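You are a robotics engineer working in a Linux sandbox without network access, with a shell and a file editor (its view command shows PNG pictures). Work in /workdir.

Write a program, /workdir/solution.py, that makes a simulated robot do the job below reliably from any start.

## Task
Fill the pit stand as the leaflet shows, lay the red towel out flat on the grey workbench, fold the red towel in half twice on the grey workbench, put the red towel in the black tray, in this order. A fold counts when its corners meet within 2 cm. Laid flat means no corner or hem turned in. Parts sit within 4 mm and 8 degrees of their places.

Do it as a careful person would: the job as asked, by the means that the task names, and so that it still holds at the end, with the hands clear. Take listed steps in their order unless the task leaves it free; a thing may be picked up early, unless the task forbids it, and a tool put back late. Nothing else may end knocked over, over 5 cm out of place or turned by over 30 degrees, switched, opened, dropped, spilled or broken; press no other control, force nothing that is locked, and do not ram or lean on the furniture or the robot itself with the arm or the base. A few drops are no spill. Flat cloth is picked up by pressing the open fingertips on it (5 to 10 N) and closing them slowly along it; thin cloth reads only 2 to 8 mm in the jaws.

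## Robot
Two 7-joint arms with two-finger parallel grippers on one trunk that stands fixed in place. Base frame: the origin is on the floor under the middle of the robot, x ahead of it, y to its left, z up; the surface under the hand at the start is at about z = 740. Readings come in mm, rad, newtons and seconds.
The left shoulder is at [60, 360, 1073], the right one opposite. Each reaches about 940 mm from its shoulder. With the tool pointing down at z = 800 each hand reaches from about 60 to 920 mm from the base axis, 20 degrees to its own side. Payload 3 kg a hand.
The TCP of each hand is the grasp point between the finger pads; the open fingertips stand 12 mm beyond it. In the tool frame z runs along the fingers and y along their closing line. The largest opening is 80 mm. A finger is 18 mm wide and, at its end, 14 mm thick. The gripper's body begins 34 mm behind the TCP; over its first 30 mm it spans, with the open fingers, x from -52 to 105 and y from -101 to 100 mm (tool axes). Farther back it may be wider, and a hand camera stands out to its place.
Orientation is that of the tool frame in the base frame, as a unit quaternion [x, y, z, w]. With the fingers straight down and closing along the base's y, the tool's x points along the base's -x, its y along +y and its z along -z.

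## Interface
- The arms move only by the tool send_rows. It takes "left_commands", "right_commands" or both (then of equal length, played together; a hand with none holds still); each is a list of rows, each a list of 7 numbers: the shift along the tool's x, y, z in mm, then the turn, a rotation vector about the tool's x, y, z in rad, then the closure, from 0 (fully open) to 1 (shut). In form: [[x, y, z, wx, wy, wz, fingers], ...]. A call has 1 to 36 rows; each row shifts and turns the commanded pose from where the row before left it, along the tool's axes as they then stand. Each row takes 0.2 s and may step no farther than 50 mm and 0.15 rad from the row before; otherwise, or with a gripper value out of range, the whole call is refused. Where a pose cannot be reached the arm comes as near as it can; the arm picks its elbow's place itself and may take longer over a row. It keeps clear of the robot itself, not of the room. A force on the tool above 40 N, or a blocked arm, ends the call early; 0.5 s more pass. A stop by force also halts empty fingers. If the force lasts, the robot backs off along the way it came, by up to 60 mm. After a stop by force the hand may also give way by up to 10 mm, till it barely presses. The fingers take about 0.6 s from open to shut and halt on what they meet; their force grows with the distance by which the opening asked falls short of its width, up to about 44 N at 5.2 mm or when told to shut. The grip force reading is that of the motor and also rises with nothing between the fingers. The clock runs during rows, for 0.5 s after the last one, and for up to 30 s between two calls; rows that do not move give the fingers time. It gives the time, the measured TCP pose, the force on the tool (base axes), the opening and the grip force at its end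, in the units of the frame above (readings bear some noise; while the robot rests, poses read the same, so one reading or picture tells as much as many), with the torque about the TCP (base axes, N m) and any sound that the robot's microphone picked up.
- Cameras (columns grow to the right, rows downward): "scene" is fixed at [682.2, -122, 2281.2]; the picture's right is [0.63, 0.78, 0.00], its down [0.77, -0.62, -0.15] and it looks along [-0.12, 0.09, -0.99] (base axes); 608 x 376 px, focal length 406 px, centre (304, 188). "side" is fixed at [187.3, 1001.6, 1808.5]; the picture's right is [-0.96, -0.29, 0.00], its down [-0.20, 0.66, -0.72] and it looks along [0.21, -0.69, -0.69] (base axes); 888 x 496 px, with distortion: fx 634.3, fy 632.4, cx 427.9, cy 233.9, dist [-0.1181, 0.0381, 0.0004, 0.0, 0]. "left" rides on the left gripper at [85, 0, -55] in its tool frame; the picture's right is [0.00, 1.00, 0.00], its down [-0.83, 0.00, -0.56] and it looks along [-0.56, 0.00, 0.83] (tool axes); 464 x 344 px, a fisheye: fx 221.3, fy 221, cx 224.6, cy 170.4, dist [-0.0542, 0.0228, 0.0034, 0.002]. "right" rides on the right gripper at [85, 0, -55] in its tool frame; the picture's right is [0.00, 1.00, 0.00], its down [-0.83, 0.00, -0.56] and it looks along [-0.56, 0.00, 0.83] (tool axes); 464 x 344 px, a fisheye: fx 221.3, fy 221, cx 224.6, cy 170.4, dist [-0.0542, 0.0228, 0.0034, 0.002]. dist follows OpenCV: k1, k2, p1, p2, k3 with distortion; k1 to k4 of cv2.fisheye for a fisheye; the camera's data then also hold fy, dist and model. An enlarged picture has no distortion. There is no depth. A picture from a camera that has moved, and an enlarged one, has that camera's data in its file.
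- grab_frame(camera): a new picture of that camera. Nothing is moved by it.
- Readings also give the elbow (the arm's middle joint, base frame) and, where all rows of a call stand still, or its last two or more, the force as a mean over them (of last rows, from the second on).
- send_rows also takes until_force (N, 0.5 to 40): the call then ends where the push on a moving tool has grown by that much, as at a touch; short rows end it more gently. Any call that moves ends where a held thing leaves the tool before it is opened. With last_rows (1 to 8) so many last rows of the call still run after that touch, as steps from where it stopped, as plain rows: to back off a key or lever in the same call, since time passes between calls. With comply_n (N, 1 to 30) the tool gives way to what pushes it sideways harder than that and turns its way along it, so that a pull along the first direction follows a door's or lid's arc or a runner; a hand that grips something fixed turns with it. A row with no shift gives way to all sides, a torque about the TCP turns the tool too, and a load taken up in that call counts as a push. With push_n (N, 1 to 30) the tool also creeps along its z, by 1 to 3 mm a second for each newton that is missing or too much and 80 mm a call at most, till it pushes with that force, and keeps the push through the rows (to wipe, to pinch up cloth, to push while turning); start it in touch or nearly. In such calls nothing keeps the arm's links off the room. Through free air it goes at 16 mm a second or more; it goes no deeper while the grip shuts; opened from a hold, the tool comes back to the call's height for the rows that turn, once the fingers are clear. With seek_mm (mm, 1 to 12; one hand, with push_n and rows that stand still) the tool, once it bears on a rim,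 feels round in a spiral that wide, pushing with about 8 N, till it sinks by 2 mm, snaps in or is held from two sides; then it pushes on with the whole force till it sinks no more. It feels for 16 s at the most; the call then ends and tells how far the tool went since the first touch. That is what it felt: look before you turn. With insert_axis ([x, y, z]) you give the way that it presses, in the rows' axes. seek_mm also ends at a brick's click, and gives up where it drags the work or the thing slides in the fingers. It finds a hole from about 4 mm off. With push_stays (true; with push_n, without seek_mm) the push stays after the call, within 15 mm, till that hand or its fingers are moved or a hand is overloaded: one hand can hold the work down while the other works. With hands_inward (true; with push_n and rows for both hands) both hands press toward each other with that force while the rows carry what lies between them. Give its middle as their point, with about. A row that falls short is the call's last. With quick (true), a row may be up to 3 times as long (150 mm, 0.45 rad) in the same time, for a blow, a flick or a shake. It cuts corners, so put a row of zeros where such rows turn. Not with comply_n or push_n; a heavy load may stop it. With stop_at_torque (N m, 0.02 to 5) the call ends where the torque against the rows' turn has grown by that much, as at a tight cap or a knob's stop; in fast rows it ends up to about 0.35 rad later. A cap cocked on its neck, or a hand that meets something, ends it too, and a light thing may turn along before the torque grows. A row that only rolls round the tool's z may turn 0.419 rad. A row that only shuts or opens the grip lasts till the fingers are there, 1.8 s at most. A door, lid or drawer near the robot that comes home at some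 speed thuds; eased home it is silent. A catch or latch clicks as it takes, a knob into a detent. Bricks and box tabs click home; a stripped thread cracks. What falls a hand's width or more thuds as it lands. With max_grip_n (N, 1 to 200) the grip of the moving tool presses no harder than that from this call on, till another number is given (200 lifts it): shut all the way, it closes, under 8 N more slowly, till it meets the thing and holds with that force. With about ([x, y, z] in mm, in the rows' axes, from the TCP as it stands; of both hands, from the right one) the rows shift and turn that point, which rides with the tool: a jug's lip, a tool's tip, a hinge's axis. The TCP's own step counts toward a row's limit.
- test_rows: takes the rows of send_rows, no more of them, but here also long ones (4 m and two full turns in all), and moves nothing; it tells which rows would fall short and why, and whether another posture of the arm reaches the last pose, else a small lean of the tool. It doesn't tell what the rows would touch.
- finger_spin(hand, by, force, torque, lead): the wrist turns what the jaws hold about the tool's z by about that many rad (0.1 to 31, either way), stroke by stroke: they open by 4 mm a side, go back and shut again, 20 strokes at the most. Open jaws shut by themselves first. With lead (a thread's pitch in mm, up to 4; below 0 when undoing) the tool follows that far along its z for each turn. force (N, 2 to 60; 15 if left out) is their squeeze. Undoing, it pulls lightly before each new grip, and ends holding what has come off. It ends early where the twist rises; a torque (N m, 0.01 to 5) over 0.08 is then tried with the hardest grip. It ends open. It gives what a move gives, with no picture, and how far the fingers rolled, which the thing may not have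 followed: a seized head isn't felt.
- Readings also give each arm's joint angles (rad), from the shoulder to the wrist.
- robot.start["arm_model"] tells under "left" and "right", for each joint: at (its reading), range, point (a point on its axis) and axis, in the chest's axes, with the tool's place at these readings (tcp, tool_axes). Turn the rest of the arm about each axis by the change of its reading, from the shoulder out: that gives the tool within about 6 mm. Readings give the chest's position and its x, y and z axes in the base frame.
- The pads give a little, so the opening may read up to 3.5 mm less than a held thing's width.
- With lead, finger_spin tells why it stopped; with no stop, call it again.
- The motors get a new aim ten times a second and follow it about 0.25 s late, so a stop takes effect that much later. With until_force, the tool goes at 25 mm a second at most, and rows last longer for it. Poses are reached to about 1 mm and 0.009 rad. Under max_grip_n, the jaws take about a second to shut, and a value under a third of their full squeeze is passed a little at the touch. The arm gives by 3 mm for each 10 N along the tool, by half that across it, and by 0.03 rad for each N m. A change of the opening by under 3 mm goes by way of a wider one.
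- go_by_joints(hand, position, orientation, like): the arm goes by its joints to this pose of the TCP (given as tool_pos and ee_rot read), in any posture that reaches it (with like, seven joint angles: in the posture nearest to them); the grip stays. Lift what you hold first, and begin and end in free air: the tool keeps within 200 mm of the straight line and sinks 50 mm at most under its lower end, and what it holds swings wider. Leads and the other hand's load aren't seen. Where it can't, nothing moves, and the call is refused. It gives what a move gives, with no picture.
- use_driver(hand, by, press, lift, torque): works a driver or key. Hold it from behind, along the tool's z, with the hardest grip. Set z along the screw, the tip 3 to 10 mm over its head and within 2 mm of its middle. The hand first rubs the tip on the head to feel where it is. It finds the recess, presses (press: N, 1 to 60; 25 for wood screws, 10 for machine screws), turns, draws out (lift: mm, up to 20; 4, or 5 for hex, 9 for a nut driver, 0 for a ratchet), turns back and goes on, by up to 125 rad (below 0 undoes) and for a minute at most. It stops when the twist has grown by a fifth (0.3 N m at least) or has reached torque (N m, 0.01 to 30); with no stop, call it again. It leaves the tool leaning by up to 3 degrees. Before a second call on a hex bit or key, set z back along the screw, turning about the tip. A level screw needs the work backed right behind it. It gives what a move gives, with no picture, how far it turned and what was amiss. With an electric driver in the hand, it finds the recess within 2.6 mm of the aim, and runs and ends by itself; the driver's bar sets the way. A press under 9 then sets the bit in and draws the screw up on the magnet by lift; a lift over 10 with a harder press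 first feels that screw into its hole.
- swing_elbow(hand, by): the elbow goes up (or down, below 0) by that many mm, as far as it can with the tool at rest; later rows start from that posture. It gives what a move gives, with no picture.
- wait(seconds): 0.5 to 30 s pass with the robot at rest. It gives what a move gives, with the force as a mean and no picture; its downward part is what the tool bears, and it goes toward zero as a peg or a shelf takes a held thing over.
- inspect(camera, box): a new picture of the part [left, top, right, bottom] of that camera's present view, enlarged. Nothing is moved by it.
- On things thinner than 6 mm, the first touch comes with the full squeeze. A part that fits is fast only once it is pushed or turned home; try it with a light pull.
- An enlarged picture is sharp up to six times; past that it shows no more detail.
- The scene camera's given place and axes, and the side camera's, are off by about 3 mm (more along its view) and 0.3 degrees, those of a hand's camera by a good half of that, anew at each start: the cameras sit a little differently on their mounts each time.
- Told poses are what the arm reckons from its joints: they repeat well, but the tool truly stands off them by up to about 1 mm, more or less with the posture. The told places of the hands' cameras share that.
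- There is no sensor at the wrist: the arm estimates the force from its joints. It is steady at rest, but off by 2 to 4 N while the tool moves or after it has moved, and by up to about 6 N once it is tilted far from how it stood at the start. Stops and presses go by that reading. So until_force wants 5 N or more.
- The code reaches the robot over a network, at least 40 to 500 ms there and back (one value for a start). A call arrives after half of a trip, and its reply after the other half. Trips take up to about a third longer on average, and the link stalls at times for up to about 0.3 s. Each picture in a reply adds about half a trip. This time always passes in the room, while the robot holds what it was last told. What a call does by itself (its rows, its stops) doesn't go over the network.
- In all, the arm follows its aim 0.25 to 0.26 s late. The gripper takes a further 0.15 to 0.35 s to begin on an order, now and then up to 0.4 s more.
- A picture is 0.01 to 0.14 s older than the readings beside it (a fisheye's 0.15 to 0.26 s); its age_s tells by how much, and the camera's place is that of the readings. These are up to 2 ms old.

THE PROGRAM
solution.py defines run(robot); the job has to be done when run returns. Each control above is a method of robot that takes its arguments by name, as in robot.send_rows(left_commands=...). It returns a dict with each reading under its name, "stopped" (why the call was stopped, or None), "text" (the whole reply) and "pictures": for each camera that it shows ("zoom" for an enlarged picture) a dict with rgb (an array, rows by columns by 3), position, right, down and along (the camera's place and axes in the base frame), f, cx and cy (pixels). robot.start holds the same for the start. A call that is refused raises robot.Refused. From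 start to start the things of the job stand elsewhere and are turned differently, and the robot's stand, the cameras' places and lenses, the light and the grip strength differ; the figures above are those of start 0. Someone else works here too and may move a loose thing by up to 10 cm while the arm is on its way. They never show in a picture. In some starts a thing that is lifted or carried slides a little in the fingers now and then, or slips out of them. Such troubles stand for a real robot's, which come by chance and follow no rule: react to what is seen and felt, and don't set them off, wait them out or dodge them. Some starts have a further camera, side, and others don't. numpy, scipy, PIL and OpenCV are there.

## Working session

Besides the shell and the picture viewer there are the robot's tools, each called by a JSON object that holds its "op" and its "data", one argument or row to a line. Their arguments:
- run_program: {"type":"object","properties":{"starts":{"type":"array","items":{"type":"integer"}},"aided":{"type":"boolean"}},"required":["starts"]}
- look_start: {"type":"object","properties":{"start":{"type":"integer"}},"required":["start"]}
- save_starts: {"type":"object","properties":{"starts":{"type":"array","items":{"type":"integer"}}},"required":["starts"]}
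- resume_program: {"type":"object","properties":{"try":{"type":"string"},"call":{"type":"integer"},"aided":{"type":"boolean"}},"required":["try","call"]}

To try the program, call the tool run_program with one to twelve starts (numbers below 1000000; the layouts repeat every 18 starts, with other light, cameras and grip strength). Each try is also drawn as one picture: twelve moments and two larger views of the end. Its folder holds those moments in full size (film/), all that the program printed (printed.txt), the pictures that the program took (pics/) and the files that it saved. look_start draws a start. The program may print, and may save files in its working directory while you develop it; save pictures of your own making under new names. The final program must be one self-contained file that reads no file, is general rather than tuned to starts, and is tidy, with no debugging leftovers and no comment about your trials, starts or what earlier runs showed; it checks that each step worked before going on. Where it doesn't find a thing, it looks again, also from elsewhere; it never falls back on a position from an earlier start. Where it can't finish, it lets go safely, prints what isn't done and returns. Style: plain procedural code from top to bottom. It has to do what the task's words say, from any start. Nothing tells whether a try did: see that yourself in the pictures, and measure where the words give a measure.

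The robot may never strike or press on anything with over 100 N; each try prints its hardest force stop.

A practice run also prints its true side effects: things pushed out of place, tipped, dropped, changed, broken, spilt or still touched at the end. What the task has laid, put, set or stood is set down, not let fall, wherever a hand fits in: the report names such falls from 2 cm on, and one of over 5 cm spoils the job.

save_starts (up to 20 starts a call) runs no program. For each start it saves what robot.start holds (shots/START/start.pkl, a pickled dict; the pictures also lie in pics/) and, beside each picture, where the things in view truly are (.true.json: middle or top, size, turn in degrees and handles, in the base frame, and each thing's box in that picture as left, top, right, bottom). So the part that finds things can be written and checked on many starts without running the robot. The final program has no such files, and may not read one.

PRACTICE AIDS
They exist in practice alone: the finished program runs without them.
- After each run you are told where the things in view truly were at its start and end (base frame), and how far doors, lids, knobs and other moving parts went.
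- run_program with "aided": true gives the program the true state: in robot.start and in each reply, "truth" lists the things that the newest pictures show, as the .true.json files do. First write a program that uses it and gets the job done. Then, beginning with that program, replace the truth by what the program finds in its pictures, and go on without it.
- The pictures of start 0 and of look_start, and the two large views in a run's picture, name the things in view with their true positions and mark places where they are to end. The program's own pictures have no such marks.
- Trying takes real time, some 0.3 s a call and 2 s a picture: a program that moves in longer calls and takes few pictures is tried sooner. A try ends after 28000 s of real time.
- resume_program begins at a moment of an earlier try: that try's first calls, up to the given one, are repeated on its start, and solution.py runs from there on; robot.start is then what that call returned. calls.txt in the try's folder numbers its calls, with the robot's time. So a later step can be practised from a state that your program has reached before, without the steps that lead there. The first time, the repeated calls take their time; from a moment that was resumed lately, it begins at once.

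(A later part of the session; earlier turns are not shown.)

```bash
cd /workdir && sed -n 291,560p src/g_towel.py
```

```text
    for quarter, half in enumerate(np.tile(TRAY_SIZE / 2, 2)):
        sides = trays @ turn(UP, 90 * quarter) @ shift(half + 3.5, 0, 18)
        dislike = (3 * abs(sides[0, :3, 1] @ unit(place_of(sides[-1] - sides[0])))
                   + max(35 - length((S['towel']['rim'] - place_of(sides[0]))[:, :2]).min(), 0) / 2)
        options += [dict(o, cost=o['cost'] + dislike, outward=way(90 * quarter))
                    for o in strokes(place_of(sides), sides[:, :3, 0], np.zeros(3), 0)]
    plan = plan_strokes({'right': options}, ['tray'])
    if not plan:
        raise Trouble('the tray cannot be slid')
    park('left')
    travel('right', plan['right']['joints'][0])
    move({'right': [26.0]})
    if length(look_at_tray('right')) > 25 or length(joints_of('right') - plan['right']['joints'][0]) > 0.3:
        return
    on_rim = inverse(trays[0]) @ plan['right']['course'][0]
    begin = S['poses']['tray'] @ on_rim
    move({'right': [raised(begin, 20)]}, pace=20.0)
    if lower_to_touch('right', begin, 8.0) and pose_of('right')[2, 3] > begin[2, 3] + 6:
        raise Trouble('the hand met something at the rim of the tray')
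    course = [slid_tray(stage) @ shift(-5 * plan['right']['outward']) @ on_rim for stage in stages[1:]]
    for steps in ([8.0, 0.0, 0.0, 0.0], course, [18.0], [raised(course[-1], 80)]):
        move({'right': steps}, pace=12.0, may_stop=True, max_grip_n=200.0)
    note('tray', 'tray', slid_tray(slide))
    S['tray slid'] = stages[-1]
    S['tray slid'] += look_at_tray('right')
    log('tray slid', S['tray slid'], 'asked', np.array(slide))


def return_tray():
    """Tells whether the tray is at its own place; if not, slides it there."""
    if (np.abs(S['tray slid']) < TRAY_PLAY).all():
        return True
    slide_tray((0, 0, 0))
    return False


# ---------------------------------------------------------------- laying the towel flat

def corner_pinch(corner, toward, layers):
    """Where to pinch a corner, and the way out across the hem that runs most nearly in that direction."""
    hem, other = sorted(corner['hems'], key=lambda hem: -hem @ toward)
    inward = unit(other - (other @ hem) * hem)
    return corner['place'] + INSET * (1 if layers else 2) * (inward + hem * (1 + max(other @ hem, 0))), -inward


def drag(towel, corner, layers, path, above):
    """Takes a corner along a path, which is reckoned from where it lies; False if no hand can."""
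    options = []
    for toward in corner['hems']:
        begin, outward = corner_pinch(corner, toward, layers)
        options += strokes(begin + [np.zeros(3), *path], outward, outward, layers, corner=corner['place'])
    plan = plan_for_either_hand(options)
    if plan:
        log('drag', list(plan), path[-1])
        pinch(plan, towel, above)
        follow(plan, 1, None)
        release(plan)
        S['corners laid'] = [(corner['place'] + path[-1], corner['doubt'] - 1)]
    return bool(plan)


def drag_closer(towel, corner, layers):
    """Pulls the towel by a corner toward the near left of its place, into the left hand's reach; False if that is no use."""
    by = carry(S['sheet'], (-40, 110, 0)) - corner['place']
    by = unit(by) * min(length(by), np.clip(length((corner['place'] - shoulder('left'))[:2]) - 750, 80, 260))
    path = [45 * UP, 0.8 * by + 40 * UP, by + 3 * UP]
    useful = S['drags'] < 4 and length(by) > 50 and by @ (corner['place'] - towel['rim'].mean(0)) > 0
    if not (useful and drag(towel, corner, layers, path, FEEL_FROM[layers])):
        return False
    S['drags'] += 1
    return True


def shake_out(towel):
    """Lifts a folded or bunched towel high by one layer of a corner and trails it onto its place; False if no hand can."""
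    def doubt(corner):
        return corner['doubt'] / 2 - corner['place'] @ way(45) / 60 + (S['shakes'] + S['troubles']) * S['chance'].random()

    for corner, side in itertools.product(sorted(towel['corners'], key=doubt), (1, -1)):
        top, end = carry(S['sheet'], [(190, -110 * side, 400), (-100, 110 * side, 10)]) - corner['place']
        if drag(towel, corner, 0, [250 * UP, top, end], 45.0 if depth_in_tray(corner['place']) > -60 else FEEL_FROM[0]):
            S['shakes'], S['drags'] = S['shakes'] + 1, 0
            return True
    return False


def plan_spread(sheet, corners, layers):
    """The strokes that lift the towel by two corners, let it hang and draw it down onto the bench; or None.

    They go farther than the towel is long: the drag pulls out pleats, and a hem that has turned under.
    """
    across = corners['left']['place'] - corners['right']['place']
    options, span, ahead = {}, length(across) - 2 * INSET, sheet[:3, 0]
    for hand in HANDS:
        begin, outward = corner_pinch(corners[hand], -SIDE[hand] * across, layers)
        slack, taut = SIDE[hand] * min(span - 20, 230) / 2, SIDE[hand] * (TOWEL_SIZE[1] / 2 - INSET - 1.5)
        path = carry(sheet, [(HANG, slack, 330), (HANG, taut, 330), (HANG - 4, taut, 295), (HANG - 70, taut, 245),
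                             (65, taut, 140), (-40, taut, 45), (-114, taut, 3)])
        outward = 2 * [outward] + 7 * [np.sign(outward @ np.cross(across, UP)) * ahead]
        options[hand] = [option for last in (0, 14) for option in strokes(
            [begin, begin + 170 * UP, *path], outward, -ahead, layers, 2,
            np.outer((0, 0, -22, -22, -22, -18, -10, 0, last), ahead), corner=corners[hand]['place'])]
    return plan_strokes(options)


def spread(towel, corners, layers):
    """Spreads the towel by two corners; False if the hands can't."""
    plan = plan_spread(S['sheet'], corners, layers)
    if not plan:
        return False
    log('spread', layers)
    pinch(plan, towel, FEEL_FROM[layers])
    S['spreads'], S['drags'] = S['spreads'] + 1, 0
    follow(plan, 1, 3, pace=30.0)
    if move({hand: [plan[hand]['course'][3]] for hand in HANDS}, pace=5.0, may_stop=True, until_force=7.0):
        for hand, stroke in plan.items():
            short = place_of(pose_of(hand) - stroke['course'][3])
            stroke['course'] = shift(short + 2 * unit(short)) @ stroke['course']
    follow(plan, 4, None)
    log('pinched widths', width_of('left'), width_of('right'))
    release(plan)
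    S['corners laid'] = [(place_of(stroke['course'][-1]) + 25 * stroke['onward'], corners[hand]['doubt'] + 0.5)
                         for hand, stroke in plan.items()]
    return True


def lay_flat(towel):
    """One step toward a flat towel: makes room, pulls it within reach, or spreads it by two corners."""
    if S['sheet'] is None:
        S['sheet'] = choose_sheet()
    S['folds'], S['in tray'] = None, False
    if depth_in_tray(towel['rim']).max() > 20:
        if not shake_out(towel):
            raise Trouble('no hand can take the towel off the tray')
        return None
    if level_distance('tray', edge_of(S['sheet'])).min() < 22:
        aside = tray_aside(edge_of(S['sheet'])[None])[0]
        if np.isinf(aside):
            S['sheet'] = None
            raise Trouble('the tray is in the way')
        return slide_tray((0, -aside, 0))
    if S['spreads'] and towel['size'].max() < 230 and shake_out(towel):
        return None

    def doubt(pair):
        across = pair[0]['place'] - pair[1]['place']
        return (pair[0]['doubt'] + pair[1]['doubt'] + max(length(across) - 335, 150 - length(across), 0) / 10
                + abs(wrap(heading(across) - 90)) / 90 + S['spreads'] * S['chance'].random())

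    stacked = shortfall(towel) < 40 and towel['size'].prod() < 0.7 * TOWEL_SIZE.prod()
    layers = 0 if S['spreads'] and stacked else 1
    pairs = sorted(((doubt(pair), *pair) for pair in itertools.permutations(towel['corners'], 2)
                    if pair[0]['place'][1] > pair[1]['place'][1] - 100), key=lambda entry: entry[0])
    log('pairs', [(round(d, 1), l['place'][:2].astype(int), r['place'][:2].astype(int)) for d, l, r in pairs[:3]])
    while pairs:
        likely = [entry for entry in pairs if entry[0] < pairs[0][0] + 1.5]
        pairs = pairs[len(likely):]
        if (any(spread(towel, {'left': left, 'right': right}, layers) for _, left, right in likely)
                or any(drag_closer(towel, corner, layers) for corner in likely[0][1:])):
            return None
    if not shake_out(towel):
        raise Trouble('no hand can get at a corner of the towel')
    return None


# ---------------------------------------------------------------- putting the towel away

def closed_corner(towel):
    return towel['rim'][np.argmax(towel['rim'] @ towel['pose'][:3, :3] @ way(-135))]


def diagonal(tray, place):
    """The tray's pose on the bench, with x along the diagonal that leads away from the place."""
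    return min((raised_to(tray, BENCH_Z) @ turn(UP, 45 + 90 * quarter) for quarter in range(4)),
               key=lambda pose: carry(inverse(pose), place)[0])


def plan_transfer(towel, slide):
    """The stroke that draws the folded towel by its closed corner over a corner of the tray, slid so; or None.

    The open corners trail on the bench and over the rim, which keeps them together as long as the way is straight.
    """
    apex = closed_corner(towel)
    tray = diagonal(slid_tray(slide), apex)
    onward, outward = tray[:3, 0], unit(apex - towel['rim'].mean(0))
    begin = apex - 22 * outward + 6 * UP
    path = [begin, begin + 28 * UP, *carry(tray, INTO_TRAY)]
    cost = (max(385 - length((path[-1] - shoulder('right'))[:2]), 0) / 12 + abs(wrap(heading(onward) - heading(outward))) / 12
            + max(length(carry(inverse(tray), apex)[:2] + (RUN_UP, 0)) - 20, 0) + 3 * (slide is not S['tray slid']))
    with supposing_tray(slide):
        return plan_for_either_hand([dict(option, cost=option['cost'] + cost) for slant in (0, 15) for option in strokes(
            path, 2 * [outward] + 5 * [onward], onward, 4, slants=-slant * onward, corner=apex, slide=slide)])


def slides_in_line(apex):
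    """The slides after which the tray stands free, with its diagonal pointing at the towel's closed corner."""
    home = slid_tray(0)
    for bearing in range(-145, -80, 10):
        slide = np.array([*(apex + RUN_UP * way(bearing) - place_of(home))[:2], wrap(bearing + 127 - heading(home[:3, 0]), 90) + 8])
        edge = edge_of(slid_tray(slide), TRAY_SIZE)
        if free_room(np.maximum(edge, (apex[0] - 150, -np.inf, 0)), ['tray']).min() > 8 and bench_margin(edge).min() > -40:
            yield slide


def put_in_tray(towel):
    """Draws the folded towel into the tray, or first slides the tray into line."""
    plan = cheapest(plan_transfer(towel, slide) for slide in [S['tray slid'], *slides_in_line(closed_corner(towel))])
    if not plan:
        return lay_flat(towel)
    hand, = plan
    log('transfer', hand, plan[hand]['lean'], plan[hand]['cost'], plan[hand]['slide'], heading(plan[hand]['onward']))
    if plan[hand]['slide'] is not S['tray slid']:
        return slide_tray(plan[hand]['slide'])
    pinch(plan, towel, FEEL_FROM[4])
    tw('held')
    S['in tray'], S['unchecked'] = True, [(-plan[hand]['onward'], [])]
    follow(plan, 1, 3, pace=12.0)
    with contextlib.suppress(Trouble):
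        close_view = look(hand, solid_of('tray', S['poses']['tray']))
        moved = find_tray(itertools.chain([close_view], itertools.islice(charts(), len(S['fixed']))))
        if length(moved) > 10:
            plan[hand]['course'] = shift(*moved[:2], 0) @ plan[hand]['course']
    follow(plan, 3, None, pace=12.0)
    return release(plan)


def tend_towel():
    """Looks how far the towel has got and takes the next step; tells whether all is done."""
    towel = S['towel'] = see_towel(2 ** (S['folds'] or 0))
    tw('seen')
    log('size', towel['size'], 'short %.0f' % shortfall(towel))
    with contextlib.suppress(Trouble):
        find_tray([towel['view']])
    if lies_flat(towel):
        S.update({'folds': 0, 'spreads': 1, 'shakes': 0, 'flat size': towel['size'], 'piles': [ONE_CORNER],
                  'attempts': S['attempts'] + (S['folds'] is None)})
        fold(dict(towel, layers=1))
    elif S['folds'] == 2 and lies_folded(towel, S['flat size'] / (1, 2)):
        S['folds'], S['unchecked'] = 1, [(way(135), []), (way(45), [])]
    elif not (S['folds'] and lies_folded(towel, S['flat size'] / (S['folds'], 2)) and corners_meet(towel)):
        lay_flat(towel)
    elif S['folds'] == 1:
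        fold(towel)
    elif depth_in_tray(towel['rim']).max() < 0:
        put_in_tray(towel)
    elif depth_in_tray(towel['rim']).min() < -8:
        lay_flat(towel)
    else:
        return return_tray()
    return False


def begin_with_towel():
    forget('towel')
    S.update({'folds': None, 'spreads': 0, 'shakes': 0, 'drags': 0, 'sheet': None, 'corners laid': [], 'strokes': {},
              'attempts': 0, 'unchecked': [], 'tray slid': np.zeros(3), 'in tray': False})
```

```bash
cd /workdir && cat src/f_cloth.py
```

```text
# ---------------------------------------------------------------- seeing the towel

TOWEL_SIZE = np.array([294.0, 312.0])
LAYER = 5.5
CLOTH_Z = BENCH_Z + 5.0
FOLD_TOLERANCE = 20.0


def square_about(middle, reach, z):
    """The points, a mm apart, of a level square: by rows along x, by columns along y."""
    return at_height(middle, z) + np.moveaxis(np.mgrid[-reach:reach + 1, -reach:reach + 1, :1][..., 0], 0, -1)


def footprint(view, middle, reach, layers):
    """How surely the towel, so many layers thick, covers each point of a square."""
    red = coloured(cv2.GaussianBlur(balanced(view), (0, 0), 0.8), 'towel')
    return np.min([sample(red, project(view, square_about(middle, reach, BENCH_Z + z))) for z in (2, LAYER * layers)], 0)


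def towel_rim(view, layers):
    """The outline of the largest red patch, anticlockwise with a point each mm; None unless all of it is seen."""
    middle, reach = place_of(S['poses']['bench']) - (0, 170, 0), 470
    mask = ndimage.binary_opening(footprint(view, middle, reach, layers) > 0.5)
    contours, _ = cv2.findContours(mask.astype(np.uint8), cv2.RETR_EXTERNAL, cv2.CHAIN_APPROX_NONE)
    if max(map(cv2.contourArea, contours), default=0) < 6000:
        return None
    rim = square_about(middle, reach, CLOTH_Z)[tuple(max(contours, key=cv2.contourArea)[:, 0].T[::-1])]
    pixels = project(view, rim)
    if not in_picture(view, pixels).all() or not sample(ndimage.minimum_filter(view['rgb'].max(2), 9), pixels).all():
        return None
    rim = ndimage.gaussian_filter1d(rim, 1.0, axis=0, mode='wrap')
    walked = np.cumsum(length(rim - np.roll(rim, 1, 0)))
    return np.column_stack([np.interp(np.arange(walked[-1]), walked, c, period=walked[-1]) for c in rim.T])


def bend(rim, near, far):
    """By how much the outline turns left at each point, between its stretches so far before and behind it."""
    before, behind = np.roll(rim, near, 0) - np.roll(rim, far, 0), np.roll(rim, -far, 0) - np.roll(rim, -near, 0)
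    return np.degrees(np.arctan2(np.cross(before, behind)[:, 2], (before * behind).sum(1)))


def corners_of(view, rim):
    """The outline's corners: place, directions of the two hems, and the doubt that it is a true corner lying flat."""
    turning, image = bend(rim, 0, 12), cv2.GaussianBlur(balanced(view), (0, 0), 1.5)
    corners = []
    for i in np.flatnonzero((turning == ndimage.maximum_filter1d(turning, 31, mode='wrap')) & (turning > 35)):
        around = np.roll(rim, -i, 0)
        hems = unit([around[28] - around[4], around[-28] - around[-4]])
        patch = sample(image, project(view, rim[i] + np.array(list(itertools.product(range(5, 32, 4), repeat=2))) @ hems))
        doubt = (abs(bend(rim, 3, 14)[i] - 90) / 20 + abs(bend(rim, 14, 36)[i] - 90) / 25
                 + max(70 - bend(rim, 0, 6)[i], 0) / 12 + 20 * (patch[:, 1] / (patch[:, 0] + 0.01)).std())
        doubt = min([doubt] + [before for place, before in S['corners laid'] if length(place - rim[i]) < 45])
        corners.append({'place': rim[i], 'hems': hems, 'doubt': doubt})
    return corners


def towel_in(view, layers):
    """The towel as the view shows it, with its outline, its corners and the rectangle round it; or None."""
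    rim = towel_rim(view, layers)
    if rim is None:
        return None
    centre, size, angle = cv2.minAreaRect(rim[:, :2].astype(np.float32))
    quarters = round(angle / 90)
    return {'view': view, 'layers': layers, 'rim': rim, 'corners': corners_of(view, rim), 'size': np.roll(size, quarters),
            'pose': shift(at_height(centre, CLOTH_Z)) @ turn(UP, angle - 90 * quarters)}


def look_down_on(pose, size):
    """The right hand's view from above of a rectangle on the bench."""
    over = at_height(place_of(pose), BENCH_Z + 230)
    go_to_one_of('right', [{'poses': [pointing_down(over - 50 * way(camera), camera, -25)], 'cost': 0}
                           for camera in range(0, 360, 30)])
    return look('right', rectangle(pose, size + 50))


def look_straight_down(place):
    """A close view of the place, with a hand's camera right above it; None if no hand gets there."""
    hand = bring_camera_over(place, 165, HANDS[::-1] if S['in tray'] else HANDS)
    return hand and look(hand, carry(shift(place), ring(70, 0)))


def clear_views():
    """Views of the towel's and the tray's part of the bench, one after the other, with the arms out of the way."""
    for hand in HANDS:
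        rise(hand)
    park('left')
    if S['in tray']:
        yield look_down_on(S['poses']['tray'], TRAY_SIZE)
    park('right', off_the_bench=True)
    middle = place_of(S['poses']['bench'])[:2].astype(int)
    yield from charts(area=(middle - (450, 640), middle + (380, 300)))


def see_towel(layers):
    for view in clear_views():
        towel = towel_in(view, layers)
        if towel:
            return towel
    raise Trouble('the towel is not seen')


def rectangle(pose, size):
    """The corners of a rectangle: near left, near right, far right, far left."""
    return carry(pose, np.array([(-1, 1, 0), (-1, -1, 0), (1, -1, 0), (1, 1, 0)]) * (*size, 0) / 2)


def quadrangle(towel):
    """The towel's four corners, each as far out as the outermost layers reach near it."""
    rim, corners = carry(inverse(towel['pose']), towel['rim']), []
    for outward in rectangle(np.eye(4), (2, 2)):
        near = rim[length(rim - rim[np.argmax(rim @ outward)]) < 25]
        corners.append(outward * ((outward * near).max(0) - 2))
    return carry(towel['pose'], corners)


def shortfall(towel):
    """How far the outline stays, at most, inside its rectangle."""
    return (towel['size'] / 2 - np.abs(carry(inverse(towel['pose']), towel['rim'])[:, :2])).min(1).max()


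def lies_flat(towel):
    return towel['size'].sum() > TOWEL_SIZE.sum() + 4 - S['spreads'] / 2 and shortfall(towel) < 12


def lies_folded(towel, size):
    """Tells whether the towel is a neat rectangle of this size."""
    log('folded size', towel['size'] - size, 'short %.0f' % shortfall(towel))
    return np.abs(towel['size'] - size).max() < 26 + 12 * S['in tray'] and shortfall(towel) < 22 + 8 * S['in tray']


def corner_shift(hand, towel, corner, expected):
    """How far off its place in the towel's view the hand's camera sees a corner of the towel."""
    view = look(hand, carry(shift(corner + expected), ring(min(pose_of(hand)[2, 3] - BENCH_Z + 15, 75), 0)))
    known = footprint(towel['view'], corner, 26, towel['layers'])
    misfit = cv2.matchTemplate(footprint(view, corner + expected, 54, towel['layers']), known, cv2.TM_SQDIFF) / known.size
    offset = np.array([*np.unravel_index(misfit.argmin(), misfit.shape), 28]) - 28
    log('corner', hand, offset, 'misfit %.3f' % misfit.min())
    if misfit.min() > 0.1 + 0.03 * S['troubles'] or length(offset) > 26:
        raise Trouble('the towel is no longer where it was')
    return expected + offset


def outermost(view, place, directions, layers):
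    """The points of the towel, near the place, that lie farthest out in each of the directions."""
    points = square_about(place, 45, CLOTH_Z)
    pixels = project(view, points)
    red = sample(view['rgb'], pixels)[..., 0] * (footprint(view, place, 45, layers) > 0.5) * in_picture(view, pixels)
    found = [patch for patch in patches(red > red.max() / 6) if len(patch) > 60]
    if not found:
        raise Trouble('the towel is no longer where it was')
    points = points[tuple(np.vstack(found).T[::-1])]
    return points[np.argmax(directions @ points.T, 1)]


def hem_depth(view, tip, across, along):
    """How far in from the tip of a pile of corners the hem of the top layer runs: it is the innermost sharp edge."""
    depth, span = np.mgrid[50:-5:-1 / 3, 4:26:1 / 3]
    pixels = project(view, tip - depth[..., None] * across - span[..., None] * along)
    slope = 3 * ndimage.gaussian_filter(np.log(sample(view['rgb'], pixels).sum(2) + 10.0), (1.3, 5), (1, 0))
    edge = np.abs(slope - ndimage.median_filter(slope, (31, 1)))
    sharp = (edge > max(0.035, 8 * np.median(edge))) & (edge == ndimage.maximum_filter1d(edge, 5, 0))
    return np.percentile((depth * sharp).max(0), 60)


def piled_corners(towel, toward, hidden):
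    """The corners of the layers, reckoned from the tip of their pile, at the towel's corner in that direction.

    The outline shows those that stand out, its hems show the top one, and the hidden ones were seen before.
    """
    signs = np.where(toward @ towel['pose'][:3, :2] > 0, 1, -1)
    outward = signs[:, None] * towel['pose'][:3, :2].T
    place = max(quadrangle(towel), key=lambda corner: corner @ outward.sum(0))
    view = look_straight_down(place)
    corners = outermost(view or towel['view'], place, [(3, 1), (1, 1), (1, 3)] @ outward, towel['layers']) @ outward.T
    tip = corners.max(0)
    if view:
        top = at_height(tip @ outward, floor_at(place) + LAYER * towel['layers'])
        corners = [*corners, tip - [hem_depth(view, top, *hems) for hems in (outward, outward[::-1])],
                   *(np.minimum(outward @ corner + 2, tip) for corner in hidden)]
        tw('top_%d' % (3 if S['in tray'] else {(1, 1): 3, (-1, 1): 0}.get(tuple(signs), 2)))
    log('pile', np.round(corners - tip).astype(int).tolist())
    return (corners - tip) @ outward


def corner_gaps():
    return np.array([length(pile - pile[:, None]).max() for pile in S['piles']])


def corners_meet(towel):
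    """Looks at the corners that were last laid on each other or moved; tells whether they meet.

    The open corner of the second fold has to leave some play for the way into the tray; the gaps at its rounded
    corner, and in the tray, read a little wide. Each new attempt is judged more mildly.
    """
    if S['unchecked']:
        S['piles'] = [piled_corners(towel, *pile) for pile in S['unchecked']]
        S['unchecked'] = []
    gaps = corner_gaps()
    log('GAPS', gaps, 'folds', S['folds'], 'tray', S['in tray'], 'attempt', S['attempts'])
    play = -2.5 if S['in tray'] else np.array([2.5, -7.0]) * (S['folds'] == 2)
    return (gaps + play).max() < FOLD_TOLERANCE + 0.7 * max(S['attempts'] - 1, 0)
```

```bash
cd /workdir && ./mk a_core b_cam c_fit d_scene e_stand f_cloth g_towel h_run dev x4
```

```text
(no output)
```

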